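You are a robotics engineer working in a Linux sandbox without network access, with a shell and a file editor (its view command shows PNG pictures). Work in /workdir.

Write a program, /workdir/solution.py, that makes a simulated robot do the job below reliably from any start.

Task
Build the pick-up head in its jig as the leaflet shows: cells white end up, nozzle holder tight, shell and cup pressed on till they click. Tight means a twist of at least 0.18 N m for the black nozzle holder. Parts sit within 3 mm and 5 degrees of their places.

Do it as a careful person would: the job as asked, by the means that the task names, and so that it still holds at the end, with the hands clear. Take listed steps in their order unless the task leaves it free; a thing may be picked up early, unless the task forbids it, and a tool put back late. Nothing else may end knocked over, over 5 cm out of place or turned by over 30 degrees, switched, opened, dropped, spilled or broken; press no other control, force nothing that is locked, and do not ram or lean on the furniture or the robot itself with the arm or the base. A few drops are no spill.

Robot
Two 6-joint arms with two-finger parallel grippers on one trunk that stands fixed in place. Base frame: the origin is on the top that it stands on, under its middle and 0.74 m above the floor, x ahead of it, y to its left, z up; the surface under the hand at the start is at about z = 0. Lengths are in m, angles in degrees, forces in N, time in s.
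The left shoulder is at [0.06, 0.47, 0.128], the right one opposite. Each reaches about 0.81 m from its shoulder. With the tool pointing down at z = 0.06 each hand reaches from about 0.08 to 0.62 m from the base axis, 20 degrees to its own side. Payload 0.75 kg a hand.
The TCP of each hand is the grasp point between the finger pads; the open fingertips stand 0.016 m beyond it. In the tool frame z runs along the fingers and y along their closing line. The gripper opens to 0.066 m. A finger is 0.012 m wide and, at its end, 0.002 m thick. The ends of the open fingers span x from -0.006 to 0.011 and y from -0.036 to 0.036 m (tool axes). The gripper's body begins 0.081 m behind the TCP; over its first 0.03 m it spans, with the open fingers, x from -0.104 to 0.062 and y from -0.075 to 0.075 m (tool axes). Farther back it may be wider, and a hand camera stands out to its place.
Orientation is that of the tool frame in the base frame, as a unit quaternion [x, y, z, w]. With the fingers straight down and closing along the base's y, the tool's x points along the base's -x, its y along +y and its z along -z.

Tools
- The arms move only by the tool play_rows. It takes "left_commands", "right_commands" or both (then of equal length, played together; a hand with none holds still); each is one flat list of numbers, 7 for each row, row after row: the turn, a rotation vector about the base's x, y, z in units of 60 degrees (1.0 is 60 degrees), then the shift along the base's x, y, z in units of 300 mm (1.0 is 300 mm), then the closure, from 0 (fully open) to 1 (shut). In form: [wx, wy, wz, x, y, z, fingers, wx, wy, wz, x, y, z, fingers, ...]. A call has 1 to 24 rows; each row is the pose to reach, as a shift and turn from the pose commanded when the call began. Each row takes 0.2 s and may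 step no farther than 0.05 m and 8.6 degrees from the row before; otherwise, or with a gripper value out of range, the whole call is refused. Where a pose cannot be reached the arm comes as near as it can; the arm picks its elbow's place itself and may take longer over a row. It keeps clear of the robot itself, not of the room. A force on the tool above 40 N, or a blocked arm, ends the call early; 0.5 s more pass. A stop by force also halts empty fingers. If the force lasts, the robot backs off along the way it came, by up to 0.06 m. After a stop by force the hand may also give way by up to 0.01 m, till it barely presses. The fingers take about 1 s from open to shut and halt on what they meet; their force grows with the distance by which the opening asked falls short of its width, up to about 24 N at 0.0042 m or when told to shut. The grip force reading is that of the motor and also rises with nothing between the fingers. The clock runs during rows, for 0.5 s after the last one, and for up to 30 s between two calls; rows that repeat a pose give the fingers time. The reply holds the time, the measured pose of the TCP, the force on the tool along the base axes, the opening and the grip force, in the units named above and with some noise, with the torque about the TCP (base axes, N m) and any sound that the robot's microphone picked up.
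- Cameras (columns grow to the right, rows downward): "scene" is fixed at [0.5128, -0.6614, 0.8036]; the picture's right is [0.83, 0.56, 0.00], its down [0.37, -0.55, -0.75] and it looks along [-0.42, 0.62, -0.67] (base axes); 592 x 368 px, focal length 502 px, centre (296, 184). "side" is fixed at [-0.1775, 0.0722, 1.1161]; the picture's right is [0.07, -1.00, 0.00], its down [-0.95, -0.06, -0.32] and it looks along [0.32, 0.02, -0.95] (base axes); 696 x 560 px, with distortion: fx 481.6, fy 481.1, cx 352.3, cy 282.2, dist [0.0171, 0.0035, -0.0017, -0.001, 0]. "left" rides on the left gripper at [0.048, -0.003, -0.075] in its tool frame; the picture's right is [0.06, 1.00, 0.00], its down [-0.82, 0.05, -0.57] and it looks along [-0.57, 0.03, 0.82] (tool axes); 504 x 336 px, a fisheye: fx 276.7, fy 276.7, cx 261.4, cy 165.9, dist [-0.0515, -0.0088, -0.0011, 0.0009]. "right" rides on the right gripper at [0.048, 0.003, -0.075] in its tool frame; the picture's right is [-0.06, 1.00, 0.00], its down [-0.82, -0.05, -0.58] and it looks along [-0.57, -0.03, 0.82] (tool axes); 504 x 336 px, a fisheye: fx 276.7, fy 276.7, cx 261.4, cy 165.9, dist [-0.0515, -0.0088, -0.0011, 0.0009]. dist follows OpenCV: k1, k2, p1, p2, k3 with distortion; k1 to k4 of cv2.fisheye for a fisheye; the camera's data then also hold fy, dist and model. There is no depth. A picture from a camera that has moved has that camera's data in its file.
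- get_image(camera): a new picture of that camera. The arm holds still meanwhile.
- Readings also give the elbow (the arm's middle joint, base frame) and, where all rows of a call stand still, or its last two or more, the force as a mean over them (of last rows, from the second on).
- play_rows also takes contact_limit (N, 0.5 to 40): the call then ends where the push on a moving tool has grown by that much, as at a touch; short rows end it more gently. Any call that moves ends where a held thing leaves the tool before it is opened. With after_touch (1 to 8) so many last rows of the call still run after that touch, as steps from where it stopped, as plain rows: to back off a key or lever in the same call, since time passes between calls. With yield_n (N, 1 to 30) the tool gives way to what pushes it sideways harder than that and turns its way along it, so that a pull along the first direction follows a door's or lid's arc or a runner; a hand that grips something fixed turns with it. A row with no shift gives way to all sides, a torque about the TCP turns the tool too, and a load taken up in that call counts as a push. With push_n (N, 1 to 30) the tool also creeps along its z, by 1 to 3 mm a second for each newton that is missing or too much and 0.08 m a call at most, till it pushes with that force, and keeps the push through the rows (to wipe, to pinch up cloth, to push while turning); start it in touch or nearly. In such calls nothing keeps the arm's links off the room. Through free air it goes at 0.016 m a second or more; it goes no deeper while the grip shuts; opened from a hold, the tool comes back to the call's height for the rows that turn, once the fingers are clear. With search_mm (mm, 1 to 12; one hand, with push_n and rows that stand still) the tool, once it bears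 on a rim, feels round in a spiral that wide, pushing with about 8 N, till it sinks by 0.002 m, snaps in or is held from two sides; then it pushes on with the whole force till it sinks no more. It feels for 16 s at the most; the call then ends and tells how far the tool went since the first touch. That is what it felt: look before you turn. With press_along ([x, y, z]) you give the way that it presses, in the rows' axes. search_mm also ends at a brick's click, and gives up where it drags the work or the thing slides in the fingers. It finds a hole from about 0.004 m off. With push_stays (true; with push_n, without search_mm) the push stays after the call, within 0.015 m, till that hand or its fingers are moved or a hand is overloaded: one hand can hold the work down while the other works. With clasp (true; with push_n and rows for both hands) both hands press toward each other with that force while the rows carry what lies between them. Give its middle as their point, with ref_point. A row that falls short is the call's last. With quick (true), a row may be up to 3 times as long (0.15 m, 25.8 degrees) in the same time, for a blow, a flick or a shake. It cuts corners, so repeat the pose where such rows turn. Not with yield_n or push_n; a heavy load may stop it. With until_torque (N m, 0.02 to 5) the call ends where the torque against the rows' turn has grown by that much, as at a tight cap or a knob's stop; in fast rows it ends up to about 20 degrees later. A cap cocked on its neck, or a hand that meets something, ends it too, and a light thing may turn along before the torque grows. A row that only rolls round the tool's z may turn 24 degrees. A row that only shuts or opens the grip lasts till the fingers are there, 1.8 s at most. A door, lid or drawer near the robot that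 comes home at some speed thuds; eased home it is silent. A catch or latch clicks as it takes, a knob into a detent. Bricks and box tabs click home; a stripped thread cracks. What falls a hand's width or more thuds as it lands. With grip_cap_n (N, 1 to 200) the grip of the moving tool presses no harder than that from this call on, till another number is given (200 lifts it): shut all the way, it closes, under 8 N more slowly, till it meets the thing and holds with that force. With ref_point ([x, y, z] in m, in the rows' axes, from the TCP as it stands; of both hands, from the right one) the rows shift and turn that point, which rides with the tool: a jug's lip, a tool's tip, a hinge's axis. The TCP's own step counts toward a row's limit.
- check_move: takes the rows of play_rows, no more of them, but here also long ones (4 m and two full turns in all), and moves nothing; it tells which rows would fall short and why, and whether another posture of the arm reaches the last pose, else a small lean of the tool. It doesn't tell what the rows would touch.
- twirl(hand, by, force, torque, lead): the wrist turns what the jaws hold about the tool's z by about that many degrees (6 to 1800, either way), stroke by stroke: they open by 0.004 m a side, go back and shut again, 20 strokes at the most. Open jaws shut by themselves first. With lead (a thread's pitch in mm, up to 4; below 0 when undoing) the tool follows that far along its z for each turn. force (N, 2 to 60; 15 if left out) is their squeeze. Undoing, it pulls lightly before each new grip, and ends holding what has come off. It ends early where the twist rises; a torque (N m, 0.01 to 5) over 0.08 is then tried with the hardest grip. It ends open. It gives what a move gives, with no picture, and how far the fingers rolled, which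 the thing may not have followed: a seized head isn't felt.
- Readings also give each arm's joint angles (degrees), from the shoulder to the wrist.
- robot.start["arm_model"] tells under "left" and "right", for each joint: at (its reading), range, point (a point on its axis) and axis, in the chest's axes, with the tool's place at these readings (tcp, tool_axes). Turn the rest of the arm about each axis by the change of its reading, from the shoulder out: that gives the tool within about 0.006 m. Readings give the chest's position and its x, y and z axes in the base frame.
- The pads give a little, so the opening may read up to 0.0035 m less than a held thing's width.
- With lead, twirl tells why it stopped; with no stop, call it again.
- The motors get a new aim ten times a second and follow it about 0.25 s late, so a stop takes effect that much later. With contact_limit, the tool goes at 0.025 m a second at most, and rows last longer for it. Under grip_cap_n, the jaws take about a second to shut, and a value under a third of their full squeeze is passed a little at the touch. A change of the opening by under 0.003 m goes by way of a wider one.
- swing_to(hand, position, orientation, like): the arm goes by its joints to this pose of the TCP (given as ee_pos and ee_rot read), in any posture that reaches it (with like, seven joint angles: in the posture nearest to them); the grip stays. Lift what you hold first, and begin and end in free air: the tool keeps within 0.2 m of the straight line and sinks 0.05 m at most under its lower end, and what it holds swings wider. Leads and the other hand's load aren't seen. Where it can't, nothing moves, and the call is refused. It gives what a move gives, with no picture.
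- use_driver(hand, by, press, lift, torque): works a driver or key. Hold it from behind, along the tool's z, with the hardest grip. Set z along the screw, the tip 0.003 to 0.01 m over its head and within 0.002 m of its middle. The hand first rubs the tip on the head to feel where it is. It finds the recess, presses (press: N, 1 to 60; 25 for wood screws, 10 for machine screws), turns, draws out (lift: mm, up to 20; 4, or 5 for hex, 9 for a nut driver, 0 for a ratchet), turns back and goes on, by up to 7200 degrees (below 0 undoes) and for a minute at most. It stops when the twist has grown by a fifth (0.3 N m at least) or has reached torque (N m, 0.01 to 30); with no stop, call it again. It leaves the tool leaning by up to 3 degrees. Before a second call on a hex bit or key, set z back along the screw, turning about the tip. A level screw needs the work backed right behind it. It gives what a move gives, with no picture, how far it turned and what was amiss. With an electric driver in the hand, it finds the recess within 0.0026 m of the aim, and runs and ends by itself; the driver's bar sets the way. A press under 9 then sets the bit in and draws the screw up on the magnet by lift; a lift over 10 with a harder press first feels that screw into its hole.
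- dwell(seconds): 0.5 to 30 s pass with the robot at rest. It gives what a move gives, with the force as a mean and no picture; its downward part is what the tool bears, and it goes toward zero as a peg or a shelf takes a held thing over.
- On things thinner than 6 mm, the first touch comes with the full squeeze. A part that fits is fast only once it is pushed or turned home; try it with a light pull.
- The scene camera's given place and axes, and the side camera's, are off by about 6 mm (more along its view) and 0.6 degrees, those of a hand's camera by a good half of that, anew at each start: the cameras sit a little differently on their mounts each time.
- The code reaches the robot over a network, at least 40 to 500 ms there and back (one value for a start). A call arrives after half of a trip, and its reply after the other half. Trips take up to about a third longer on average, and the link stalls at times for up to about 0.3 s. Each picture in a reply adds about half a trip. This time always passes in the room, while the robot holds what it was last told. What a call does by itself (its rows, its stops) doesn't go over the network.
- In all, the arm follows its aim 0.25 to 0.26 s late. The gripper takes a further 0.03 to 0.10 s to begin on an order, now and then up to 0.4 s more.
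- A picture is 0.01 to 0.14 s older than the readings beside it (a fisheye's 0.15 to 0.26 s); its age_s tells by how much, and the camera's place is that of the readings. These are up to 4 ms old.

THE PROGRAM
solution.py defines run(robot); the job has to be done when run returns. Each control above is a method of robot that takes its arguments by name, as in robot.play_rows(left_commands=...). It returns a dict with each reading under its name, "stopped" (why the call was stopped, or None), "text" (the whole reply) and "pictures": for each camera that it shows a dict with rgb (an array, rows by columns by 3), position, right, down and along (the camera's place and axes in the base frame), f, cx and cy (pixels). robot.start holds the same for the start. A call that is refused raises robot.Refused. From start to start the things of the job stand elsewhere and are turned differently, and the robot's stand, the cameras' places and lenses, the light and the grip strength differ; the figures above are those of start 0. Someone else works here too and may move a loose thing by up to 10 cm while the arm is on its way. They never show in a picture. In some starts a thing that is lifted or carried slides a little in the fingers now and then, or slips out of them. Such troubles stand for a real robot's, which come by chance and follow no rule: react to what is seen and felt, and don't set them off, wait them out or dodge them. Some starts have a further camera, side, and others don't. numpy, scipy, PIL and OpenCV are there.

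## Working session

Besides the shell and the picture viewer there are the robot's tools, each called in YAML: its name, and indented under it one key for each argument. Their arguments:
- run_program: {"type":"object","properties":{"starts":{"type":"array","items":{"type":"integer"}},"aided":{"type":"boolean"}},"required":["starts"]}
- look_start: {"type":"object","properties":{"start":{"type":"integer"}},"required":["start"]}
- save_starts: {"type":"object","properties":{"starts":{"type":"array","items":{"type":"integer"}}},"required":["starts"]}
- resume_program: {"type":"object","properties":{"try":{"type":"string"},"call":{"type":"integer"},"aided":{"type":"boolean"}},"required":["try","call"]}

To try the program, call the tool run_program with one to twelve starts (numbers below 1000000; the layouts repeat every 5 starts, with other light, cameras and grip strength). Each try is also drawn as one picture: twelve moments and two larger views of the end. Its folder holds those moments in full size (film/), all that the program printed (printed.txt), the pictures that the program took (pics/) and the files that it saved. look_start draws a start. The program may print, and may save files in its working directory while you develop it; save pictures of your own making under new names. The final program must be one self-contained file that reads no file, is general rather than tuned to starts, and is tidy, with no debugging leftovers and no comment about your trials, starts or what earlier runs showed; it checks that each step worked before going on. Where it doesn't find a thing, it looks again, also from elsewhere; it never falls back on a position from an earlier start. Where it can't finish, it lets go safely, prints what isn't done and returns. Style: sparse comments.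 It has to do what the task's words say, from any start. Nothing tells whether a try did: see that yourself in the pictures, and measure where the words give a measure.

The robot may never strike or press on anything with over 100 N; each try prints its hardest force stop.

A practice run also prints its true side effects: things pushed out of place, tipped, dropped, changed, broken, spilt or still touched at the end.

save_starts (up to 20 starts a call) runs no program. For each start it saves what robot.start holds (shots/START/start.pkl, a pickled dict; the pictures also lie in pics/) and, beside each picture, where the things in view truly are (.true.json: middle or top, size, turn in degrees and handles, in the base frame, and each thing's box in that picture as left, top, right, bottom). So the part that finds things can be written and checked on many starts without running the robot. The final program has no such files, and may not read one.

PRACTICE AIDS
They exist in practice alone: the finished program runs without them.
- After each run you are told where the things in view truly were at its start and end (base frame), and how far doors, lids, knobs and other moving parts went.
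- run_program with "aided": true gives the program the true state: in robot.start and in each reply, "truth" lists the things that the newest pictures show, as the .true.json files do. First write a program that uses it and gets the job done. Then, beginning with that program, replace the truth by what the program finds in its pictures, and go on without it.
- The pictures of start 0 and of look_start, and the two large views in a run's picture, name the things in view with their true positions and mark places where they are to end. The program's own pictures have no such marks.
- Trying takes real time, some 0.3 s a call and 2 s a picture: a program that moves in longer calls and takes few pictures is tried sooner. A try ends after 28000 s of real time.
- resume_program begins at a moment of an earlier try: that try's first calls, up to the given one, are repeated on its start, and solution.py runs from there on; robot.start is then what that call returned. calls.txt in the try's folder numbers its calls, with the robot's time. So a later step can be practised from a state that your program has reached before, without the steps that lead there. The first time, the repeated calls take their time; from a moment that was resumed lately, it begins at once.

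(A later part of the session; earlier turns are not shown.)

```bash
cd /workdir && sed -n 1440,1850p solution.py
```

```text
        """Brings the open fingers to their hold on a part. False if it is lost from sight."""
        if part is self.ring:
            self.widen_gap(arm, hold)
        arm.sink(raised(part.pose @ hold, 0.01), 1.5 * MM)
        if not self.sees(arm, part):
            return False
        arm.sink(raised(part.pose @ hold, 0.0045), 0.8 * MM)
        arm.sink(part.pose @ hold, 0.8 * MM)
        return True

    def close_on(self, arm, part, goal):
        """Shuts the fingers on a part. False if something has stopped them too high, or if they miss it."""
        lying = part.pose[2, 2] < 0.7
        if lying and arm.force[2] < 5:
            arm.shove(np.r_[0, 0, -0.003, 0, 0, 0])
            arm.relax()
        if gap(arm.pose, goal)[2] > (0.0013 if part is self.ring else 0.002 if lying else 0.004):
            return False
        arm.grip(0)
        return self.holds(arm, part)

    def widen_gap(self, arm, hold):
        """Pushes the ring against the pin of its rest, so that a finger fits in at the other side."""
        ring = self.ring
        if ring.pose[2, 3] > 0.009 and ring.pose[2, 2] > 0.99:
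            arm.sink(ring.pose @ hold @ frame([0, 0.0045, 0.0024]), 2 * MM)
            arm.grip(0.043)
            ring.place = frame(-0.007 * arm.pose[:3, 1]) @ ring.place
            self.map.loosen(ring, 2, 0.1)
            arm.glide(raised(arm.pose, 0.035), 0.008)
            self.look(arm)
        arm.closure = 1 - 0.0102 / FULL_OPENING
        arm.glide(raised(ring.pose @ hold, 0.022), 0.008)
        self.look(arm)

    def square_up(self, part):
        """Counts a square part's turn from the side that is nearest to its seat's."""
        turn = heading(inv(self.home(part)) @ part.pose)
        part.place = part.pose = part.pose @ spin(wrap(turn, np.pi / 2) - turn)

    def carry(self, arm, part, goal):
        """Brings a held part to a little above a goal, looking at both on the way down."""
        height = self.headroom(arm, goal() @ inv(part.place))
        self.travel(arm, raised(goal() @ inv(part.place), 0.01), stay_up=True)
        self.check_load(arm)
        for level in np.linspace(height, 0.022, int(height / 0.04) + 2)[1:]:
            arm.glide(raised(goal() @ inv(part.place), level), 0.008)
            self.check_load(arm)

    def lower(self, arm, part, goal, depth):
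        """Lowers a held part on a goal and that far beyond, or till it meets something. Gives how far beyond it got."""
        arm.sink(raised(goal() @ inv(part.place), 0.012), 1.5 * MM)
        self.check_load(arm)
        arm.sink(raised(goal() @ inv(part.place), 0.004), 0.9 * MM)
        free = arm.force[2]
        for _ in range(30):
            miss = gap(arm.pose @ part.place, goal())[:3]
            if miss[2] < -depth or arm.force[2] > free + 3:
                break
            arm.shove(np.r_[-0.5 * miss[:2] * (miss[2] > -0.002), -0.0013, 0, 0, 0])
        return -miss[2]

    def set_down(self, arm):
        """Puts what a hand holds on a free spot of the table: upright, or else lying so that a hand can lean sideways to it."""
        part, plans = arm.load, []
        spots = [np.array([x, y, 0]) for x in (0.15, 0.12, 0.09, 0.03, -0.02) for y in np.arange(-0.27, 0.28, 0.03)]
        spots.sort(key=lambda spot: np.linalg.norm(spot - [0.14, 0, 0]))
        for spot in spots:
            room = min(b.distance(spot + UP * 0.005) for b in self.others(part)) - part.radius
            if len(plans) < 24 and room > 0.022 and np.linalg.norm(spot) > 0.08:
                ways = [(0, heading(self.home(part)), np.eye(4))]
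                ways += [(7, yaw, stance) for yaw in (0, np.pi) for stance in part.stances()[1:2]]
                for toll, yaw, stance in ways:
                    goal = standing(*spot[:2], yaw) @ stance
                    cost, turn = self.best_turn(arm, part, part.place, goal)
                    plans.append((cost + toll + 0.05 / room + 0.07 * len(plans), goal @ spin(turn)))
        cost, goal = min(plans, key=lambda p: p[0], default=(np.inf, None))
        if cost == np.inf:
            raise Trouble(f"there is no room to set the {part.kind} down")
        self.carry(arm, part, lambda: goal)
        self.lower(arm, part, lambda: goal, 0.005)
        level = np.array([1, 1, 0, 0, 0, 1])
        pose = nudged(goal, gap(arm.pose @ part.place, goal) * level)
        self.let_go(arm)
        part.bad_holds.append(arm.pose)
        self.map.put(part, pose, spread(2, 0.1, 0.1, 2), self.map.hand_rows(arm, arm.q, pose[:3, 3]) * level[:, None])
        self.back_off(arm, GRIPS[part.kind].lift)

    def insert(self, arm, part, turn):
        """Feels a held part into the mouth of its seat; where it meets the rim, lifts it and tries again."""
        seat = self.seats[part]

        def mouth(aside=(0, 0)):
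            return frame([*aside, seat.depth]) @ self.home(part) @ spin(turn)

        self.carry(arm, part, mouth)
        arm.listen()
        for aside in PECKS:
            depth = self.lower(arm, part, lambda: mouth(aside), seat.lead_in)
            if part is self.shell and abs(depth) < 0.004 and not arm.clicked:
                arm.feel(0.003, 12)
                depth = -gap(arm.pose @ part.place, mouth())[2]
            if depth > min(0.5 * seat.lead_in, 0.004) or arm.clicked or part in (self.ring, self.holder, self.cup):
                return
            self.map.loosen(part, 0.7, 0.1)
            arm.glide(raised(mouth() @ inv(part.place), max(0.018, 0.012 - depth)), 0.008)
        raise Trouble(f"the {part.kind} does not go in")

    def press(self, arm, point, force):
        """Presses down, harder step by step, till something clicks or the force is reached."""
        for _ in range(int(force / 2)):
            if arm.clicked or arm.force[2] > force:
                break
            arm.lean_on(point, 3)

    def let_go(self, arm):
        arm.relax()
        arm.grip(arm.opening + min(0.008, arm.opening))
        arm.load = None

    def back_off(self, arm, lift):
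        arm.glide(raised(arm.pose, lift), 0.006)
        arm.grip(FULL_OPENING)

    def enter_seated(self, part, pose, sigma):
        """Enters a part as being in its seat, turned as in this pose."""
        seat, turn = self.seats[part], heading(inv(self.home(part)) @ pose)
        turn -= 0 if part.kind in ROUND else wrap(turn, np.pi / 2)
        self.map.put_on(part, seat.base, seat.place @ spin(turn), sigma)
        part.seated, part.fallen, part.missed = True, False, 0

    def deliver(self, part):
        """Takes a part to its seat and lets it go there, or sets it down for a better hold."""
        arm = self.fetch(part)
        cost, turn = self.best_turn(arm, part, part.place, self.entry(part))
        if cost > RELAY[part.kind] * (1 + part.relays):
            part.relays += 1
            return self.set_down(arm)
        self.insert(arm, part, turn)
        if part in (self.shell, self.cup):
            self.press(arm, (arm.pose @ part.place)[:3, 3], 15)
        part.clicked, pose = arm.clicked, arm.pose @ part.place
        self.let_go(arm)
        self.enter_seated(part, pose, spread(0.4, 3, 0.7, 0.5))
        self.back_off(arm, GRIPS[part.kind].lift)

    def vantage(self, part, tried):
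        """Brings a hand to where its camera looks at a part's place aslant, between the open fingers, from a new side."""
        spots = apply(self.home(part), np.outer(np.linspace(0.4, 1, 5), UP * part.height))
        front = [b for b in self.others(part) if b is not self.seats[part].base]
        poses = [pointing_down(spots[-1] + UP * 0.045, yaw) @ frame([0.05, 0, 0]) for yaw in ALL_ROUND[::3]]
        plans = [(self.awkwardness(arm, pose, 0.01, FULL_OPENING, None, 0.5) + 3 * hidden((pose @ arm.mount)[:3, 3], spots, front).mean()
                  + sum(4 * max(0, 1 - abs(wrap(heading(pose) - yaw))) for yaw in tried) + 4 * self.parked(arm), arm, pose)
                 for arm in self.arms for pose in poses]
        _, arm, pose = min(plans, key=lambda p: p[0])
        tried.append(heading(pose))
        self.engage(arm)
        arm.closure = 0.0
        self.travel(arm, pose)
        return arm

    def inspect(self, part):
        """Looks how a part sits. Gives the nudge from its place, or None if it is not at its seat."""
        seat, tried = self.seats[part], []
        home = seat.place @ spin(heading(inv(self.home(part)) @ part.pose))
        guesses = [(raised(home, h), spread(0.3, 1.0, 0.5, 0.5)) for h in np.arange(0, seat.depth + 0.002, 0.003)]
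        askew = [(nudged(home, np.r_[0, 0, seat.depth, rot(UP * a)[:, 0] * 15 * DEG]), spread(2.5, 3, 6, 2)) for a in ALL_ROUND[::9]]
        if part is self.plate:
            guesses = askew = [(home @ spin(turn), spread(0.4, 0.1, 0.03, 0.7)) for turn in part.turns()]
        if part is self.cup:
            guesses = [(home, spread(0.3, 0.3, 4, 0.5)), (raised(home, seat.depth), spread(0.5, 0.7, 5, 0.5))][:2 - part.clicked]
        if part is self.ring:
            guesses += [(nudged(home, np.r_[0, 0, 0.0095, rot(UP * a)[:, 0] * tilt * DEG]), spread(1, 0.7, 4, 0.5))
                        for a in ALL_ROUND[::9] for tilt in (17, 31)]
            guesses += [(raised(home, seat.depth), spread(2.5, 0.5, 3, 0.5))]
        while len(tried) < 3:
            self.map.put_on(part, seat.base, home, spread(0.4, 3, 0.7, 0.5))
            arm = self.vantage(part, tried)
            self.map.forget(part)
            view = self.look(arm)
            found = self.map.choose(view, part, seat.base, guesses) or len(tried) == 3 and self.map.choose(view, part, seat.base, askew)
            if found:
                return gap(part.pose, seat.base.pose @ home)
        part.seated = part.clicked = False
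        return None

    def push_down(self, part, force):
        """Presses a part into its seat with both fingertips, one of them on its high side."""
        straddle, top = GRIPS[part.kind][-2:]
        placed = inv(self.home(part)) @ part.pose
        rim = apply(placed, [rot(UP * a)[:, 0] * (straddle / 2 + 0.002) + UP * top for a in ALL_ROUND])
        crest = rim[(rim[:, 2] - np.hypot(*rim[:, :2].T)).argmax()]
        high, side = max(crest[2] - top, 0), heading(self.home(part)) + np.arctan2(crest[1], crest[0])
        # Where the ring hangs on the neck's top, the backs of the fingers first ease it over the edge.
        overhang = np.hypot(*apply(placed, UP * top / 2)[:2]) + RING_WALL * (1 - placed[2, 2])
        if part is self.ring and high > 0.01 and overhang > 0.0019:
            straddle, top, high = 0.0165, self.seats[part].depth, max(high + top - self.seats[part].depth, 0)
        plans = []
        for arm in self.arms:
            for turn in np.radians([90, -90, 70, -70, 110, -110, 45, -45, 135, -135]):
                pose = pointing_down(apply(self.home(part), UP * top), side + turn) @ frame([-0.004, 0, -TIP])
                cost = self.awkwardness(arm, pose, 0.04, straddle, part)
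                plans.append((cost + 2 * np.cos(turn) ** 2 + 2 * self.parked(arm), arm, inv(self.home(part)) @ pose))
        cost, arm, hold = min(plans, key=lambda p: p[0])
        self.engage(arm)
        arm.closure = 1 - straddle / FULL_OPENING
        arm.listen()
        self.travel(arm, raised(self.home(part) @ hold, high + 0.025))
        self.look(arm)
        arm.sink(raised(self.home(part) @ hold, high + 0.005), 0.7 * MM)
        free = arm.force[2]
        for _ in range(20):
            miss = gap(arm.pose, self.home(part) @ hold)[:3]
            if miss[2] < 0.0015 * (part is self.ring) or arm.force[2] > free + 5 or arm.clicked:
                break
            arm.shove(np.r_[-0.5 * miss[:2], -0.0015, 0, 0, 0])
        if part is not self.ring:
            self.press(arm, apply(self.home(part), UP * top), force)
        arm.relax()
        arm.grip(straddle + 0.0035)
        part.clicked = part.clicked or arm.clicked
        self.back_off(arm, 0.02 + part.height - top + high + 0.02 * (part is self.ring))

    def settle(self, part):
        """Sees to it that a part that was let go sits in its place. False if it is not there."""
        # The cup can click on askew, so it always gets one more push after its click.
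        level = part is not self.cup
        for force in (15, 18, 24, 30, 30, None):
            off = self.inspect(part)
            if off is None:
                return False
            if np.hypot(*off[3:5]) > 11 * DEG and part is not self.ring and not part.clicked:
                part.seated, part.fallen = False, True
                return False
            fast = part.clicked and not self.arms[0].popped or part not in (self.shell, self.cup) or force is None
            if off[2] < 0.0025 + THREAD * (part is self.holder) and np.hypot(*off[3:5]) < 4 * DEG and fast and (level or force is None):
                return True
            if force:
                self.push_down(part, force)
                level = level or fast
        raise Trouble(f"the {part.kind} does not go home")

    def plan_strokes(self):
        """The arm, the hand's first pose in the holder's axes and the length of the strokes that turn it."""
        holder, plans = self.holder, []
        holds = [pointing_down(UP * 0.0225, -yaw) for yaw in ALL_ROUND[::3]]
        for arm in self.arms:
            costs = np.tile([self.awkwardness(arm, holder.pose @ hold, 0.035, 0.046, holder, 0) for hold in holds], 2)
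            for span in (4, 8, 12):
                plans += [(costs[k:k + span + 2].max() - 0.04 * span + 0.1 * self.parked(arm), arm, hold, span * 15 * DEG)
                          for k, hold in enumerate(holds)]
        cost, arm, hold, stroke = min(plans, key=lambda p: p[0])
        if cost == np.inf:
            raise Trouble("the nozzle holder is out of reach")
        return arm, hold, stroke

    def centre_on(self, arm, part, hold):
        """Brings the open fingers down round a part."""
        for height, tolerance in ((0.012, 1.5 * MM), (0, 0.7 * MM)):
            if not self.sees(arm, part):
                raise Trouble(f"the {part.kind} is not where it was")
            arm.sink(raised(part.pose @ hold, height), tolerance)
        arm.relax()

    def screw_down(self):
        """Runs the holder down its thread in slow strokes and tightens it. False if the shell has come loose."""
        holder = self.holder
        arm, hold, stroke = self.plan_strokes()
        self.engage(arm)
        arm.closure = 1 - 0.046 / FULL_OPENING
        arm.listen()
        self.travel(arm, raised(holder.pose @ hold, 0.035))
        arm.roll(3 * DEG)
        idle = arm.twist(10)
        self.centre_on(arm, holder, hold)
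        first, snug = arm.q[5], 0
        for _ in range(int(5 * 2 * np.pi / stroke) + 6):
            twist = self.tighten(arm, idle) if snug or self.stroke(arm, first - stroke, idle) else 0
            arm.grip(0.046)
            # Where the pads slip again and again, a smaller margin has to do.
            if twist > max(TIGHT - 0.012 * snug, 0.198):
                self.back_off(arm, 0.045)
                return not arm.popped
            snug = (snug + 1) * (twist > 0.15)
            arm.roll(arm.q[5] - first)
            self.map.loosen(holder, 0.1, 0.5)
            self.look(arm)
            miss = gap(arm.pose, holder.pose @ hold)
            if np.hypot(*miss[:2]) > 1.3 * MM or abs(miss[2]) > 3 * MM:
                arm.glide(raised(holder.pose @ hold, 0.03), 0.008)
                self.centre_on(arm, holder, hold)
        raise Trouble("the nozzle holder does not come tight")

    def stroke(self, arm, end, idle):
        """Turns the holder with a light grip till the wrist is at this angle. True if it has met the ring."""
        arm.grip(0, 12)
        if abs(arm.opening - GRIPS[self.holder.kind].width) > 0.002:
            return False
        for turn in np.diff(np.linspace(end, arm.q[5], int((arm.q[5] - end) / (50 * DEG)) + 2)):
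            free = arm.roll(turn, 2.7 * DEG, until_torque=0.09)
            if not free or arm.twist(3) - idle > 0.085:
                return True
        return False

    def tighten(self, arm, idle):
        """Turns on in small steps, pressing so that the shell stays on, till it is tight or the pads slip. Gives the twist reached."""
        arm.grip(0)
        arm.lean_on(arm.pose[:3, 3], 9)
        twists, reached = [0], 0
        for step in range(20):
            arm.roll(1.3 * DEG)
            twists.append(arm.twist(4) - idle)
            if twists[-1] > TIGHT:
                twists.append(arm.twist(4) - idle)
            reached = max(reached, np.mean(twists[-2:]))
            if reached > TIGHT or step > 3 and twists[-1] < max(reached - 0.06, 0.05):
                break
        if arm.popped:
            self.press(arm, arm.pose[:3, 3], 20)
        arm.relax()
        return reached

    def fasten(self):
        """Screws the holder on and sees that it is down on the ring."""
        if not self.screw_down():
            self.push_down(self.holder, 30)
        off = self.inspect(self.holder)
        if off is None or off[2] > 0.003:
            raise Trouble("the nozzle holder is not down on the ring")

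    def recover(self):
        """Gets the hands empty and clear after something went wrong."""
        for arm in self.arms:
            arm.dwell()
            part = arm.load
            if part and not self.holds(arm, part):
                arm.load, pose = None, arm.pose @ part.place
                self.map.forget(part)
                if np.hypot(*gap(pose, self.home(part))[:2]) < 0.015:
                    self.enter_seated(part, pose, spread(0.4, 3, 0.7, 0.5))
            if arm.load:
                self.set_down(arm)
            elif not self.parked(arm):
                self.let_go(arm)
                self.back_off(arm, max(self.headroom(arm, arm.pose), 0.005))

    def mount(self, part):
        """Brings a part to its place and makes sure of it, whatever goes wrong on the way."""
        shaken = False
        for _ in range(10):
            try:
                if shaken:
                    self.recover()
                    shaken = False
                if not part.seated:
                    self.deliver(part)
                if part.seated and self.settle(part):
                    if part is self.holder:
                        self.fasten()
                    return self.enter_seated(part, part.pose, spread(0.15, 0.2, 0.1, 0.3))
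            except Trouble as trouble:
                print(f"Fitting the {part.kind}: {trouble}.")
                shaken = True
        raise Trouble(f"the {part.kind} could not be fitted")

    def build(self):
        if self.plate.place is None or self.inspect(self.plate) is None:
            self.seek(self.plate)
            if self.inspect(self.plate) is None:
                raise Trouble("the end plate is not in the jig")
        self.plate.seated = True
        for arm in self.arms:
            # The bench ends at a wall to the left of the leaflet.
            if arm.side == self.room.side:
                arm.elbow_room = JIG_TO_WALL - abs(arm.shoulder[1] - self.jig.pose[1, 3]) - 0.035
        covers = {self.shell: self.parts[:3], self.holder: [self.filter, self.ring]}
        while self.to_do:
            for earlier in covers.get(self.to_do[0], []):
                if earlier.missed > 1:
                    self.mount(earlier)
            self.mount(self.to_do[0])
            self.to_do.pop(0)

    def withdraw(self):
        """Leaves the hands empty and clear, whatever state the job is in."""
        with suppress(Trouble):
            if self.to_do:
                self.recover()
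        for arm in self.arms:
            with suppress(Trouble):
                if arm.load:
                    for _ in range(100):
                        if arm.force[2] < 6:
                            arm.shove(np.r_[0, 0, -0.003, 0, 0, 0])
                    self.let_go(arm)
                    self.back_off(arm, 0.05)
                if not self.parked(arm):
                    self.park(arm)


def run(robot):
    job = Job(robot)
    try:
        job.survey()
        job.build()
        print("The pick-up head is built.")
    except Trouble as trouble:
        print(f"Gave up: {trouble}. Not fitted: {', '.join(part.kind for part in job.to_do)}.")
    finally:
        job.withdraw()
```

run_program:
  starts: [130,131,132,133,134,135,136,137,138,139]

```text
start 130: the program ran to its end; ended at 1035 s after 725 calls; force stops 0; side effects: none; picture: runs/057_start130/film.png
truly, at the start (base frame, m): purple cell middle [0.015, 0.256, 0.029], turned 103.0 degrees; purple cell middle [0.026, 0.212, 0.029], turned 103.0 degrees; small air pump middle [0.036, 0.168, 0.03], turned 103.0 degrees; yellow filter middle [0.046, 0.124, 0.016], turned 103.0 degrees; green seal ring middle [0.171, -0.023, 0.015], turned 82.0 degrees; white shell middle [0.164, 0.212, 0.035], turned -95.0 degrees; black nozzle holder middle [0.117, -0.131, 0.026], turned 128.0 degrees; red suction cup middle [0.211, -0.146, 0.009], turned 115.0 degrees; leaflet middle [0.439, -0.53, 0.133], turned -90.0 degrees; white sample box right lid wing middle [0.201, -0.499, 0.002], turned to 0.0 degrees (shut 90.0, open 0.0); white sample box right back ear middle [0.212, -0.6, 0.002], turned to 0.0 degrees (shut 90.0, open 0.0); white sample box right side middle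 [0.212, -0.702, 0.002], turned to -0.0 degrees (shut 90.0, open 0.0); white sample box lid middle [0.1, -0.502, 0.002], turned to -0.0 degrees (shut 90.0, open 0.0); white sample box lid flap middle [0.1, -0.41, 0.002], turned to 0.0 degrees (shut 90.0, open 0.0); white sample box back wall middle [0.1, -0.599, 0.002], turned to -0.0 degrees (shut 90.0, open 0.0); white sample box middle [0.1, -0.702, 0.002], turned 0.0 degrees
truly, at the end (base frame, m): purple cell middle [0.15, 0.08, 0.039], turned 55.0 degrees; purple cell middle [0.15, 0.099, 0.039], turned 122.0 degrees; small air pump middle [0.131, 0.089, 0.04], turned -169.0 degrees; yellow filter middle [0.14, 0.09, 0.088], turned 107.0 degrees; green seal ring middle [0.139, 0.09, 0.079], turned 88.0 degrees; white shell middle [0.14, 0.09, 0.055], turned -90.0 degrees; black nozzle holder middle [0.14, 0.09, 0.107], turned 127.0 degrees; red suction cup middle [0.14, 0.09, 0.134], turned 131.0 degrees; leaflet middle [0.439, -0.53, 0.133], turned -90.0 degrees; white sample box right lid wing middle [0.201, -0.499, 0.002], turned to 0.0 degrees (shut 90.0, open 0.0); white sample box lid flap middle [0.1, -0.41, 0.002], turned to 0.0 degrees (shut 90.0, open 0.0); white sample box lid middle [0.1, -0.502, 0.002], turned to -0.0 degrees (shut 90.0, open 0.0); white sample box right back ear middle [0.212, -0.6, 0.002], turned to 0.0 degrees (shut 90.0, open 0.0); white sample box back wall middle [0.1, -0.599, 0.002], turned to -0.0 degrees (shut 90.0, open 0.0); leaflet middle [0.425, -0.046, 0.133], turned -83.0 degrees; parts block middle [0.03, 0.191, 0.007], turned -77.0 degrees
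truly, parts that move: white sample box right lid wing turns from 90 (shut) to 0 (open) degrees: 0 at the start, 0 to 0 on the way, 0 at the end; white sample box right back ear turns from 90 (shut) to 0 (open) degrees: 0 at the start, 0 to 0 on the way, 0 at the end; white sample box right side turns from 90 (shut) to 0 (open) degrees: -0 at the start, -0 to -0 on the way, -0 at the end; white sample box lid turns from 90 (shut) to 0 (open) degrees: -0 at the start, -0 to -0 on the way, -0 at the end; white sample box lid flap turns from 90 (shut) to 0 (open) degrees: 0 at the start, 0 to 0 on the way, 0 at the end; white sample box back wall turns from 90 (shut) to 0 (open) degrees: -0 at the start, -0 to -0 on the way, -0 at the end
The pick-up head is built.

start 131: the program ran to its end; ended at 1250 s after 739 calls; force stops 0; side effects: none; picture: runs/057_start131/film.png
truly, at the start (base frame, m): purple cell middle [0.064, 0.304, 0.029], turned 87.0 degrees; purple cell middle [0.061, 0.259, 0.029], turned 87.0 degrees; small air pump middle [0.058, 0.214, 0.03], turned 87.0 degrees; yellow filter middle [0.056, 0.169, 0.016], turned 87.0 degrees; green seal ring middle [0.131, -0.076, 0.015], turned 74.0 degrees; white shell middle [0.243, 0.225, 0.035], turned -88.0 degrees; black nozzle holder middle [0.039, -0.076, 0.026], turned 95.0 degrees; red suction cup middle [0.109, -0.152, 0.009], turned 117.0 degrees; leaflet middle [0.389, -0.58, 0.133], turned -90.0 degrees; white sample box right lid wing middle [0.151, -0.549, 0.002], turned to 0.0 degrees (shut 90.0, open 0.0); parts block middle [0.06, 0.236, 0.007], turned -93.0 degrees; white sample box right back ear middle [0.162, -0.65, 0.002], turned to 0.0 degrees (shut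 90.0, open 0.0); white sample box lid middle [0.05, -0.552, 0.002], turned to -0.0 degrees (shut 90.0, open 0.0); leaflet middle [0.313, -0.055, 0.133], turned -100.0 degrees; grey end plate middle [0.09, 0.04, 0.018], turned -90.0 degrees; white sample box back wall middle [0.05, -0.649, 0.002], turned to -0.0 degrees (shut 90.0, open 0.0)
truly, at the end (base frame, m): purple cell middle [0.1, 0.031, 0.039], turned 100.0 degrees; purple cell middle [0.1, 0.05, 0.039], turned 89.0 degrees; small air pump middle [0.081, 0.04, 0.04], turned 138.0 degrees; yellow filter middle [0.09, 0.04, 0.088], turned 81.0 degrees; green seal ring middle [0.09, 0.04, 0.079], turned 78.0 degrees; white shell middle [0.09, 0.04, 0.055], turned -90.0 degrees; black nozzle holder middle [0.09, 0.04, 0.107], turned 153.0 degrees; red suction cup middle [0.09, 0.04, 0.134], turned 118.0 degrees; leaflet middle [0.389, -0.58, 0.133], turned -90.0 degrees; white sample box right lid wing middle [0.151, -0.549, 0.002], turned to 0.0 degrees (shut 90.0, open 0.0); parts block middle [0.059, 0.235, 0.007], turned -94.0 degrees; leaflet middle [0.313, -0.055, 0.133], turned -100.0 degrees; white sample box lid middle [0.05, -0.552, 0.002], turned to -0.0 degrees (shut 90.0, open 0.0); white sample box right back ear middle [0.162, -0.65, 0.002], turned to 0.0 degrees (shut 90.0, open 0.0); seal rest middle [0.136, -0.076, 0.008], turned -107.0 degrees; white sample box back wall middle [0.05, -0.649, 0.002], turned to -0.0 degrees (shut 90.0, open 0.0)
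truly, parts that move: white sample box right lid wing turns from 90 (shut) to 0 (open) degrees: 0 at the start, 0 to 0 on the way, 0 at the end; white sample box right back ear turns from 90 (shut) to 0 (open) degrees: 0 at the start, 0 to 0 on the way, 0 at the end; white sample box lid turns from 90 (shut) to 0 (open) degrees: -0 at the start, -0 to -0 on the way, -0 at the end; white sample box back wall turns from 90 (shut) to 0 (open) degrees: -0 at the start, -0 to -0 on the way, -0 at the end; white sample box right side turns from 90 (shut) to 0 (open) degrees: -0 at the start, -0 to -0 on the way, -0 at the end; white sample box left lid wing turns from 90 (shut) to 0 (open) degrees: 0 at the start, 0 to 0 on the way, 0 at the end
The pick-up head is built.

start 132: the program ran to its end; ended at 1013 s after 695 calls; force stops 0; side effects: none; picture: runs/057_start132/film.png
truly, at the start (base frame, m): purple cell middle [0.003, 0.338, 0.029], turned 93.0 degrees; purple cell middle [0.005, 0.293, 0.029], turned 93.0 degrees; small air pump middle [0.007, 0.248, 0.03], turned 93.0 degrees; yellow filter middle [0.009, 0.203, 0.016], turned 93.0 degrees; green seal ring middle [0.033, -0.097, 0.015], turned 63.0 degrees; white shell middle [0.104, 0.336, 0.035], turned -98.0 degrees; black nozzle holder middle [0.173, 0.001, 0.026], turned 103.0 degrees; red suction cup middle [0.131, -0.231, 0.009], turned 115.0 degrees; leaflet middle [0.439, -0.53, 0.133], turned -90.0 degrees; white sample box right lid wing middle [0.201, -0.499, 0.002], turned to 0.0 degrees (shut 90.0, open 0.0); white sample box right back ear middle [0.212, -0.6, 0.002], turned to 0.0 degrees (shut 90.0, open 0.0); white sample box right side middle [0.212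, -0.702, 0.002], turned to -0.0 degrees (shut 90.0, open 0.0); white sample box lid middle [0.1, -0.502, 0.002], turned to -0.0 degrees (shut 90.0, open 0.0); white sample box lid flap middle [0.1, -0.41, 0.002], turned to 0.0 degrees (shut 90.0, open 0.0); leaflet middle [0.369, 0.106, 0.133], turned -92.0 degrees; white sample box back wall middle [0.1, -0.599, 0.002], turned to -0.0 degrees (shut 90.0, open 0.0)
truly, at the end (base frame, m): purple cell middle [0.15, 0.08, 0.039], turned 148.0 degrees; purple cell middle [0.15, 0.099, 0.039], turned 120.0 degrees; small air pump middle [0.13, 0.09, 0.04], turned -180.0 degrees; yellow filter middle [0.14, 0.09, 0.088], turned 129.0 degrees; green seal ring middle [0.14, 0.09, 0.079], turned -28.0 degrees; white shell middle [0.14, 0.09, 0.055], turned -91.0 degrees; black nozzle holder middle [0.14, 0.09, 0.107], turned 90.0 degrees; red suction cup middle [0.14, 0.09, 0.134], turned 103.0 degrees; leaflet middle [0.439, -0.53, 0.133], turned -90.0 degrees; white sample box right lid wing middle [0.201, -0.499, 0.002], turned to 0.0 degrees (shut 90.0, open 0.0); white sample box lid flap middle [0.1, -0.41, 0.002], turned to 0.0 degrees (shut 90.0, open 0.0); leaflet middle [0.369, 0.106, 0.133], turned -92.0 degrees; white sample box lid middle [0.1, -0.502, 0.002], turned to -0.0 degrees (shut 90.0, open 0.0); white sample box right back ear middle [0.212, -0.6, 0.002], turned to 0.0 degrees (shut 90.0, open 0.0); parts block middle [0.006, 0.27, 0.007], turned -87.0 degrees; white sample box back wall middle [0.1, -0.599, 0.002], turned to -0.0 degrees (shut 90.0, open 0.0)
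truly, parts that move: white sample box right lid wing turns from 90 (shut) to 0 (open) degrees: 0 at the start, 0 to 0 on the way, 0 at the end; white sample box right back ear turns from 90 (shut) to 0 (open) degrees: 0 at the start, 0 to 0 on the way, 0 at the end; white sample box right side turns from 90 (shut) to 0 (open) degrees: -0 at the start, -0 to -0 on the way, -0 at the end; white sample box lid turns from 90 (shut) to 0 (open) degrees: -0 at the start, -0 to -0 on the way, -0 at the end; white sample box lid flap turns from 90 (shut) to 0 (open) degrees: 0 at the start, 0 to 0 on the way, 0 at the end; white sample box back wall turns from 90 (shut) to 0 (open) degrees: -0 at the start, -0 to -0 on the way, -0 at the end
The pick-up head is built.

start 133: the program ran to its end; ended at 1037 s after 710 calls; force stops 0; side effects: none; picture: runs/057_start133/film.png
truly, at the start (base frame, m): purple cell middle [0.009, 0.309, 0.029], turned 102.0 degrees; purple cell middle [0.018, 0.265, 0.029], turned 102.0 degrees; small air pump middle [0.027, 0.221, 0.03], turned 102.0 degrees; yellow filter middle [0.036, 0.177, 0.016], turned 102.0 degrees; green seal ring middle [0.027, -0.118, 0.015], turned 68.0 degrees; white shell middle [0.248, 0.142, 0.035], turned -74.0 degrees; black nozzle holder middle [0.144, -0.174, 0.026], turned 117.0 degrees; red suction cup middle [0.189, -0.29, 0.009], turned 115.0 degrees; leaflet middle [0.389, -0.58, 0.133], turned -90.0 degrees; leaflet middle [0.392, 0.15, 0.133], turned -89.0 degrees; white sample box right lid wing middle [0.151, -0.549, 0.002], turned to 0.0 degrees (shut 90.0, open 0.0); white sample box right back ear middle [0.162, -0.65, 0.002], turned to 0.0 degrees (shut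 90.0, open 0.0); white sample box lid middle [0.05, -0.552, 0.002], turned to -0.0 degrees (shut 90.0, open 0.0); parts block middle [0.023, 0.243, 0.007], turned -78.0 degrees; white sample box back wall middle [0.05, -0.649, 0.002], turned to -0.0 degrees (shut 90.0, open 0.0)
truly, at the end (base frame, m): purple cell middle [0.099, 0.031, 0.039], turned -88.0 degrees; purple cell middle [0.1, 0.049, 0.039], turned 99.0 degrees; small air pump middle [0.08, 0.04, 0.04], turned -103.0 degrees; yellow filter middle [0.09, 0.04, 0.088], turned 108.0 degrees; green seal ring middle [0.089, 0.039, 0.079], turned 54.0 degrees; white shell middle [0.09, 0.04, 0.055], turned -91.0 degrees; black nozzle holder middle [0.09, 0.04, 0.107], turned 121.0 degrees; red suction cup middle [0.09, 0.04, 0.134], turned 145.0 degrees; leaflet middle [0.389, -0.58, 0.133], turned -90.0 degrees; leaflet middle [0.392, 0.15, 0.133], turned -89.0 degrees; white sample box right lid wing middle [0.151, -0.549, 0.002], turned to 0.0 degrees (shut 90.0, open 0.0); white sample box lid middle [0.05, -0.552, 0.002], turned to -0.0 degrees (shut 90.0, open 0.0); white sample box right back ear middle [0.162, -0.65, 0.002], turned to 0.0 degrees (shut 90.0, open 0.0); parts block middle [0.023, 0.242, 0.007], turned -79.0 degrees
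truly, parts that move: white sample box right lid wing turns from 90 (shut) to 0 (open) degrees: 0 at the start, 0 to 0 on the way, 0 at the end; white sample box right back ear turns from 90 (shut) to 0 (open) degrees: 0 at the start, 0 to 0 on the way, 0 at the end; white sample box lid turns from 90 (shut) to 0 (open) degrees: -0 at the start, -0 to -0 on the way, -0 at the end; white sample box back wall turns from 90 (shut) to 0 (open) degrees: -0 at the start, -0 to -0 on the way, -0 at the end; white sample box right side turns from 90 (shut) to 0 (open) degrees: -0 at the start, -0 to -0 on the way, -0 at the end; white sample box left lid wing turns from 90 (shut) to 0 (open) degrees: 0 at the start, 0 to 0 on the way, 0 at the end
The pick-up head is built.

start 134: the program ran to its end; ended at 1071 s after 805 calls; force stops 0; side effects: none; picture: runs/057_start134/film.png
truly, at the start (base frame, m): purple cell middle [0.104, -0.301, 0.029], turned -119.0 degrees; purple cell middle [0.126, -0.261, 0.029], turned -119.0 degrees; small air pump middle [0.148, -0.222, 0.03], turned -119.0 degrees; yellow filter middle [0.17, -0.183, 0.016], turned -119.0 degrees; green seal ring middle [0.055, 0.095, 0.015], turned -58.0 degrees; white shell middle [0.018, -0.308, 0.035], turned 97.0 degrees; black nozzle holder middle [0.098, -0.034, 0.026], turned -129.0 degrees; red suction cup middle [-0.036, 0.131, 0.009], turned -98.0 degrees; seal rest middle [0.055, 0.095, 0.008], turned 122.0 degrees; parts block middle [0.137, -0.242, 0.007], turned 61.0 degrees; grey end plate middle [0.01, -0.14, 0.018], turned 90.0 degrees
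truly, at the end (base frame, m): purple cell middle [0.0, -0.13, 0.039], turned -127.0 degrees; purple cell middle [0.0, -0.149, 0.039], turned -69.0 degrees; small air pump middle [0.019, -0.14, 0.04], turned 30.0 degrees; yellow filter middle [0.01, -0.14, 0.088], turned -104.0 degrees; green seal ring middle [0.01, -0.14, 0.079], turned -53.0 degrees; white shell middle [0.01, -0.14, 0.055], turned 89.0 degrees; black nozzle holder middle [0.01, -0.14, 0.107], turned -101.0 degrees; red suction cup middle [0.01, -0.14, 0.134], turned -60.0 degrees; white sample box left lid wing middle [0.152, 0.449, 0.002], turned to 0.0 degrees (shut 90.0, open 0.0); parts block middle [0.137, -0.241, 0.007], turned 61.0 degrees; white sample box left back ear middle [0.162, 0.55, 0.002], turned to 0.0 degrees (shut 90.0, open 0.0); white sample box lid flap middle [0.05, 0.36, 0.002], turned to 0.0 degrees (shut 90.0, open 0.0); white sample box lid middle [0.05, 0.452, 0.002], turned to -0.0 degrees (shut 90.0, open 0.0); white sample box back wall middle [0.05, 0.549, 0.002], turned to -0.0 degrees (shut 90.0, open 0.0); white sample box left side middle [0.162, 0.652, 0.002], turned to 0.0 degrees (shut 90.0, open 0.0); white sample box right lid wing middle [-0.051, 0.449, 0.002], turned to 0.0 degrees (shut 90.0, open 0.0)
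truly, parts that move: white sample box lid flap turns from 90 (shut) to 0 (open) degrees: 0 at the start, 0 to 0 on the way, 0 at the end; white sample box left lid wing turns from 90 (shut) to 0 (open) degrees: 0 at the start, 0 to 0 on the way, 0 at the end; white sample box left back ear turns from 90 (shut) to 0 (open) degrees: 0 at the start, 0 to 0 on the way, 0 at the end; white sample box lid turns from 90 (shut) to 0 (open) degrees: -0 at the start, -0 to -0 on the way, -0 at the end; white sample box back wall turns from 90 (shut) to 0 (open) degrees: -0 at the start, -0 to -0 on the way, -0 at the end; white sample box left side turns from 90 (shut) to 0 (open) degrees: 0 at the start, 0 to 0 on the way, 0 at the end; white sample box right lid wing turns from 90 (shut) to 0 (open) degrees: 0 at the start, 0 to 0 on the way, 0 at the end
The pick-up head is built.

start 135: the program ran to its end; ended at 1028 s after 735 calls; force stops 0; side effects: none; picture: runs/057_start135/film.png
truly, at the start (base frame, m): purple cell middle [0.015, 0.256, 0.029], turned 103.0 degrees; purple cell middle [0.026, 0.212, 0.029], turned 103.0 degrees; small air pump middle [0.036, 0.168, 0.03], turned 103.0 degrees; yellow filter middle [0.046, 0.124, 0.016], turned 103.0 degrees; green seal ring middle [0.171, -0.023, 0.015], turned 82.0 degrees; white shell middle [0.164, 0.212, 0.035], turned -95.0 degrees; black nozzle holder middle [0.117, -0.131, 0.026], turned 128.0 degrees; red suction cup middle [0.211, -0.146, 0.009], turned 115.0 degrees; leaflet middle [0.439, -0.53, 0.133], turned -90.0 degrees; white sample box right lid wing middle [0.201, -0.499, 0.002], turned to 0.0 degrees (shut 90.0, open 0.0); white sample box right back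 ear middle [0.212, -0.6, 0.002], turned to 0.0 degrees (shut 90.0, open 0.0); white sample box right side middle [0.212, -0.702, 0.002], turned to -0.0 degrees (shut 90.0, open 0.0); white sample box lid middle [0.1, -0.502, 0.002], turned to -0.0 degrees (shut 90.0, open 0.0); white sample box lid flap middle [0.1, -0.41, 0.002], turned to 0.0 degrees (shut 90.0, open 0.0); white sample box back wall middle [0.1, -0.599, 0.002], turned to -0.0 degrees (shut 90.0, open 0.0); white sample box middle [0.1, -0.702, 0.002], turned 0.0 degrees
truly, at the end (base frame, m): purple cell middle [0.15, 0.08, 0.039], turned 127.0 degrees; purple cell middle [0.15, 0.099, 0.039], turned 122.0 degrees; small air pump middle [0.131, 0.09, 0.04], turned -180.0 degrees; yellow filter middle [0.14, 0.09, 0.088], turned 120.0 degrees; green seal ring middle [0.141, 0.09, 0.079], turned 83.0 degrees; white shell middle [0.14, 0.09, 0.055], turned -91.0 degrees; black nozzle holder middle [0.14, 0.09, 0.107], turned 120.0 degrees; red suction cup middle [0.14, 0.09, 0.134], turned 132.0 degrees; leaflet middle [0.439, -0.53, 0.133], turned -90.0 degrees; white sample box right lid wing middle [0.201, -0.499, 0.002], turned to 0.0 degrees (shut 90.0, open 0.0); white sample box lid flap middle [0.1, -0.41, 0.002], turned to 0.0 degrees (shut 90.0, open 0.0); white sample box lid middle [0.1, -0.502, 0.002], turned to -0.0 degrees (shut 90.0, open 0.0); white sample box right back ear middle [0.212, -0.6, 0.002], turned to 0.0 degrees (shut 90.0, open 0.0); white sample box back wall middle [0.1, -0.599, 0.002], turned to -0.0 degrees (shut 90.0, open 0.0); leaflet middle [0.425, -0.046, 0.133], turned -83.0 degrees; parts block middle [0.03, 0.189, 0.007], turned -77.0 degrees
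truly, parts that move: white sample box right lid wing turns from 90 (shut) to 0 (open) degrees: 0 at the start, 0 to 0 on the way, 0 at the end; white sample box right back ear turns from 90 (shut) to 0 (open) degrees: 0 at the start, 0 to 0 on the way, 0 at the end; white sample box right side turns from 90 (shut) to 0 (open) degrees: -0 at the start, -0 to -0 on the way, -0 at the end; white sample box lid turns from 90 (shut) to 0 (open) degrees: -0 at the start, -0 to -0 on the way, -0 at the end; white sample box lid flap turns from 90 (shut) to 0 (open) degrees: 0 at the start, 0 to 0 on the way, 0 at the end; white sample box back wall turns from 90 (shut) to 0 (open) degrees: -0 at the start, -0 to -0 on the way, -0 at the end
The pick-up head is built.

start 136: the program ran to its end; ended at 1192 s after 714 calls; force stops 0; side effects: none; picture: runs/057_start136/film.png
truly, at the start (base frame, m): purple cell middle [0.064, 0.304, 0.029], turned 87.0 degrees; purple cell middle [0.061, 0.259, 0.029], turned 87.0 degrees; small air pump middle [0.058, 0.214, 0.03], turned 87.0 degrees; yellow filter middle [0.056, 0.169, 0.016], turned 87.0 degrees; green seal ring middle [0.131, -0.076, 0.015], turned 74.0 degrees; white shell middle [0.243, 0.225, 0.035], turned -88.0 degrees; black nozzle holder middle [0.039, -0.076, 0.026], turned 95.0 degrees; red suction cup middle [0.109, -0.152, 0.009], turned 117.0 degrees; leaflet middle [0.389, -0.58, 0.133], turned -90.0 degrees; white sample box right lid wing middle [0.151, -0.549, 0.002], turned to 0.0 degrees (shut 90.0, open 0.0); white sample box right back ear middle [0.162, -0.65, 0.002], turned to 0.0 degrees (shut 90.0, open 0.0); white sample box lid middle [0.05, -0.552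, 0.002], turned to -0.0 degrees (shut 90.0, open 0.0); white sample box back wall middle [0.05, -0.649, 0.002], turned to -0.0 degrees (shut 90.0, open 0.0)
truly, at the end (base frame, m): purple cell middle [0.1, 0.03, 0.039], turned 101.0 degrees; purple cell middle [0.1, 0.049, 0.039], turned 90.0 degrees; small air pump middle [0.081, 0.04, 0.04], turned 146.0 degrees; yellow filter middle [0.091, 0.04, 0.088], turned 88.0 degrees; green seal ring middle [0.09, 0.04, 0.079], turned 83.0 degrees; white shell middle [0.09, 0.04, 0.055], turned -91.0 degrees; black nozzle holder middle [0.09, 0.04, 0.107], turned 97.0 degrees; red suction cup middle [0.09, 0.04, 0.134], turned 125.0 degrees; leaflet middle [0.389, -0.58, 0.133], turned -90.0 degrees; white sample box right lid wing middle [0.151, -0.549, 0.002], turned to 0.0 degrees (shut 90.0, open 0.0); parts block middle [0.059, 0.238, 0.007], turned -94.0 degrees; leaflet middle [0.313, -0.055, 0.133], turned -100.0 degrees; white sample box lid middle [0.05, -0.552, 0.002], turned to -0.0 degrees (shut 90.0, open 0.0); white sample box right back ear middle [0.162, -0.65, 0.002], turned to 0.0 degrees (shut 90.0, open 0.0); seal rest middle [0.137, -0.079, 0.008], turned -106.0 degrees
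truly, parts that move: white sample box right lid wing turns from 90 (shut) to 0 (open) degrees: 0 at the start, 0 to 0 on the way, 0 at the end; white sample box right back ear turns from 90 (shut) to 0 (open) degrees: 0 at the start, 0 to 0 on the way, 0 at the end; white sample box lid turns from 90 (shut) to 0 (open) degrees: -0 at the start, -0 to -0 on the way, -0 at the end; white sample box back wall turns from 90 (shut) to 0 (open) degrees: -0 at the start, -0 to -0 on the way, -0 at the end; white sample box right side turns from 90 (shut) to 0 (open) degrees: -0 at the start, -0 to -0 on the way, -0 at the end; white sample box left lid wing turns from 90 (shut) to 0 (open) degrees: 0 at the start, 0 to 0 on the way, 0 at the end
The pick-up head is built.

start 137: the program ran to its end; ended at 1030 s after 654 calls; force stops 0; side effects: none; picture: runs/057_start137/film.png
truly, at the start (base frame, m): purple cell middle [0.003, 0.338, 0.029], turned 93.0 degrees; purple cell middle [0.005, 0.293, 0.029], turned 93.0 degrees; small air pump middle [0.007, 0.248, 0.03], turned 93.0 degrees; yellow filter middle [0.009, 0.203, 0.016], turned 93.0 degrees; green seal ring middle [0.033, -0.097, 0.015], turned 63.0 degrees; white shell middle [0.104, 0.336, 0.035], turned -98.0 degrees; black nozzle holder middle [0.173, 0.001, 0.026], turned 103.0 degrees; red suction cup middle [0.131, -0.231, 0.009], turned 115.0 degrees; leaflet middle [0.439, -0.53, 0.133], turned -90.0 degrees; white sample box right lid wing middle [0.201, -0.499, 0.002], turned to 0.0 degrees (shut 90.0, open 0.0); white sample box right back ear middle [0.212, -0.6, 0.002], turned to 0.0 degrees (shut 90.0, open 0.0); white sample box right side middle [0.212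, -0.702, 0.002], turned to -0.0 degrees (shut 90.0, open 0.0); white sample box lid middle [0.1, -0.502, 0.002], turned to -0.0 degrees (shut 90.0, open 0.0); white sample box lid flap middle [0.1, -0.41, 0.002], turned to 0.0 degrees (shut 90.0, open 0.0); white sample box back wall middle [0.1, -0.599, 0.002], turned to -0.0 degrees (shut 90.0, open 0.0); leaflet middle [0.369, 0.106, 0.133], turned -92.0 degrees
truly, at the end (base frame, m): purple cell middle [0.15, 0.08, 0.039], turned 146.0 degrees; purple cell middle [0.149, 0.099, 0.039], turned 123.0 degrees; small air pump middle [0.13, 0.09, 0.04], turned 161.0 degrees; yellow filter middle [0.14, 0.089, 0.088], turned 114.0 degrees; green seal ring middle [0.139, 0.09, 0.079], turned -26.0 degrees; white shell middle [0.14, 0.09, 0.055], turned -90.0 degrees; black nozzle holder middle [0.14, 0.09, 0.107], turned 96.0 degrees; red suction cup middle [0.14, 0.09, 0.134], turned 102.0 degrees; leaflet middle [0.439, -0.53, 0.133], turned -90.0 degrees; white sample box right lid wing middle [0.201, -0.499, 0.002], turned to 0.0 degrees (shut 90.0, open 0.0); white sample box lid flap middle [0.1, -0.41, 0.002], turned to 0.0 degrees (shut 90.0, open 0.0); leaflet middle [0.369, 0.106, 0.133], turned -92.0 degrees; white sample box lid middle [0.1, -0.502, 0.002], turned to -0.0 degrees (shut 90.0, open 0.0); white sample box right back ear middle [0.212, -0.6, 0.002], turned to 0.0 degrees (shut 90.0, open 0.0); parts block middle [0.006, 0.271, 0.007], turned -87.0 degrees; white sample box back wall middle [0.1, -0.599, 0.002], turned to -0.0 degrees (shut 90.0, open 0.0)
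truly, parts that move: white sample box right lid wing turns from 90 (shut) to 0 (open) degrees: 0 at the start, 0 to 0 on the way, 0 at the end; white sample box right back ear turns from 90 (shut) to 0 (open) degrees: 0 at the start, 0 to 0 on the way, 0 at the end; white sample box right side turns from 90 (shut) to 0 (open) degrees: -0 at the start, -0 to -0 on the way, -0 at the end; white sample box lid turns from 90 (shut) to 0 (open) degrees: -0 at the start, -0 to -0 on the way, -0 at the end; white sample box lid flap turns from 90 (shut) to 0 (open) degrees: 0 at the start, 0 to 0 on the way, 0 at the end; white sample box back wall turns from 90 (shut) to 0 (open) degrees: -0 at the start, -0 to -0 on the way, -0 at the end
The pick-up head is built.

start 138: the program ran to its end; ended at 1548 s after 1033 calls; force stops 0; side effects: none; picture: runs/057_start138/film.png
truly, at the start (base frame, m): purple cell middle [0.009, 0.309, 0.029], turned 102.0 degrees; purple cell middle [0.018, 0.265, 0.029], turned 102.0 degrees; small air pump middle [0.027, 0.221, 0.03], turned 102.0 degrees; yellow filter middle [0.036, 0.177, 0.016], turned 102.0 degrees; green seal ring middle [0.027, -0.118, 0.015], turned 68.0 degrees; white shell middle [0.248, 0.142, 0.035], turned -74.0 degrees; black nozzle holder middle [0.144, -0.174, 0.026], turned 117.0 degrees; red suction cup middle [0.189, -0.29, 0.009], turned 115.0 degrees; leaflet middle [0.389, -0.58, 0.133], turned -90.0 degrees; leaflet middle [0.392, 0.15, 0.133], turned -89.0 degrees; white sample box right lid wing middle [0.151, -0.549, 0.002], turned to 0.0 degrees (shut 90.0, open 0.0); white sample box right back ear middle [0.162, -0.65, 0.002], turned to 0.0 degrees (shut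 90.0, open 0.0); white sample box lid middle [0.05, -0.552, 0.002], turned to -0.0 degrees (shut 90.0, open 0.0); white sample box back wall middle [0.05, -0.649, 0.002], turned to -0.0 degrees (shut 90.0, open 0.0)
truly, at the end (base frame, m): purple cell middle [0.1, 0.03, 0.039], turned -34.0 degrees; purple cell middle [0.1, 0.049, 0.039], turned 142.0 degrees; small air pump middle [0.081, 0.039, 0.04], turned -122.0 degrees; yellow filter middle [0.09, 0.04, 0.088], turned 106.0 degrees; green seal ring middle [0.09, 0.04, 0.079], turned 57.0 degrees; white shell middle [0.09, 0.04, 0.055], turned -91.0 degrees; black nozzle holder middle [0.09, 0.04, 0.107], turned 119.0 degrees; red suction cup middle [0.09, 0.04, 0.134], turned 142.0 degrees; leaflet middle [0.389, -0.58, 0.133], turned -90.0 degrees; leaflet middle [0.392, 0.15, 0.133], turned -89.0 degrees; white sample box right lid wing middle [0.151, -0.549, 0.002], turned to 0.0 degrees (shut 90.0, open 0.0); white sample box lid middle [0.05, -0.552, 0.002], turned to -0.0 degrees (shut 90.0, open 0.0); parts block middle [0.023, 0.238, 0.007], turned -78.0 degrees; white sample box right back ear middle [0.162, -0.65, 0.002], turned to 0.0 degrees (shut 90.0, open 0.0)
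truly, parts that move: white sample box right lid wing turns from 90 (shut) to 0 (open) degrees: 0 at the start, 0 to 0 on the way, 0 at the end; white sample box right back ear turns from 90 (shut) to 0 (open) degrees: 0 at the start, 0 to 0 on the way, 0 at the end; white sample box lid turns from 90 (shut) to 0 (open) degrees: -0 at the start, -0 to -0 on the way, -0 at the end; white sample box back wall turns from 90 (shut) to 0 (open) degrees: -0 at the start, -0 to -0 on the way, -0 at the end; white sample box right side turns from 90 (shut) to 0 (open) degrees: -0 at the start, -0 to -0 on the way, -0 at the end; white sample box left lid wing turns from 90 (shut) to 0 (open) degrees: 0 at the start, 0 to 0 on the way, 0 at the end
The pick-up head is built.

start 139: the program ran to its end; ended at 1393 s after 766 calls; force stops 0; side effects: none; picture: runs/057_start139/film.png
truly, at the start (base frame, m): purple cell middle [0.104, -0.301, 0.029], turned -119.0 degrees; purple cell middle [0.126, -0.261, 0.029], turned -119.0 degrees; small air pump middle [0.148, -0.222, 0.03], turned -119.0 degrees; yellow filter middle [0.17, -0.183, 0.016], turned -119.0 degrees; green seal ring middle [0.055, 0.095, 0.015], turned -58.0 degrees; white shell middle [0.018, -0.308, 0.035], turned 97.0 degrees; black nozzle holder middle [0.098, -0.034, 0.026], turned -129.0 degrees; red suction cup middle [-0.036, 0.131, 0.009], turned -98.0 degrees; white sample box left lid wing middle [0.152, 0.449, 0.002], turned to 0.0 degrees (shut 90.0, open 0.0); white sample box left back ear middle [0.162, 0.55, 0.002], turned to 0.0 degrees (shut 90.0, open 0.0); white sample box left side middle [0.162, 0.652, 0.002], turned to 0.0 degrees (shut 90.0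, open 0.0); white sample box lid middle [0.05, 0.452, 0.002], turned to -0.0 degrees (shut 90.0, open 0.0); white sample box back wall middle [0.05, 0.549, 0.002], turned to -0.0 degrees (shut 90.0, open 0.0); white sample box lid flap middle [0.05, 0.36, 0.002], turned to 0.0 degrees (shut 90.0, open 0.0); white sample box left front ear middle [0.162, 0.754, 0.002], turned to -0.0 degrees (shut 90.0, open 0.0); white sample box middle [0.05, 0.652, 0.002], turned 180.0 degrees
truly, at the end (base frame, m): purple cell middle [0.0, -0.13, 0.039], turned -125.0 degrees; purple cell middle [0.0, -0.15, 0.039], turned -63.0 degrees; small air pump middle [0.019, -0.14, 0.04], turned 33.0 degrees; yellow filter middle [0.01, -0.14, 0.088], turned -71.0 degrees; green seal ring middle [0.011, -0.14, 0.079], turned -66.0 degrees; white shell middle [0.01, -0.14, 0.055], turned 90.0 degrees; black nozzle holder middle [0.01, -0.14, 0.107], turned -97.0 degrees; red suction cup middle [0.01, -0.14, 0.134], turned -52.0 degrees; white sample box left lid wing middle [0.152, 0.449, 0.002], turned to 0.0 degrees (shut 90.0, open 0.0); parts block middle [0.138, -0.24, 0.007], turned 61.0 degrees; white sample box left back ear middle [0.162, 0.55, 0.002], turned to 0.0 degrees (shut 90.0, open 0.0); white sample box lid flap middle [0.05, 0.36, 0.002], turned to 0.0 degrees (shut 90.0, open 0.0); white sample box lid middle [0.05, 0.452, 0.002], turned to -0.0 degrees (shut 90.0, open 0.0); white sample box back wall middle [0.05, 0.549, 0.002], turned to -0.0 degrees (shut 90.0, open 0.0); white sample box left side middle [0.162, 0.652, 0.002], turned to 0.0 degrees (shut 90.0, open 0.0); white sample box right lid wing middle [-0.051, 0.449, 0.002], turned to 0.0 degrees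 (shut 90.0, open 0.0)
truly, parts that move: white sample box left lid wing turns from 90 (shut) to 0 (open) degrees: 0 at the start, 0 to 0 on the way, 0 at the end; white sample box left back ear turns from 90 (shut) to 0 (open) degrees: 0 at the start, 0 to 0 on the way, 0 at the end; white sample box left side turns from 90 (shut) to 0 (open) degrees: 0 at the start, 0 to 0 on the way, 0 at the end; white sample box lid turns from 90 (shut) to 0 (open) degrees: -0 at the start, -0 to -0 on the way, -0 at the end; white sample box back wall turns from 90 (shut) to 0 (open) degrees: -0 at the start, -0 to -0 on the way, -0 at the end; white sample box lid flap turns from 90 (shut) to 0 (open) degrees: 0 at the start, 0 to 0 on the way, 0 at the end; white sample box left front ear turns from 90 (shut) to 0 (open) degrees: -0 at the start, -0 to -0 on the way, -0 at the end; white sample box right lid wing turns from 90 (shut) to 0 (open) degrees: 0 at the start, 0 to 0 on the way, 0 at the end
The pick-up head is built.
```

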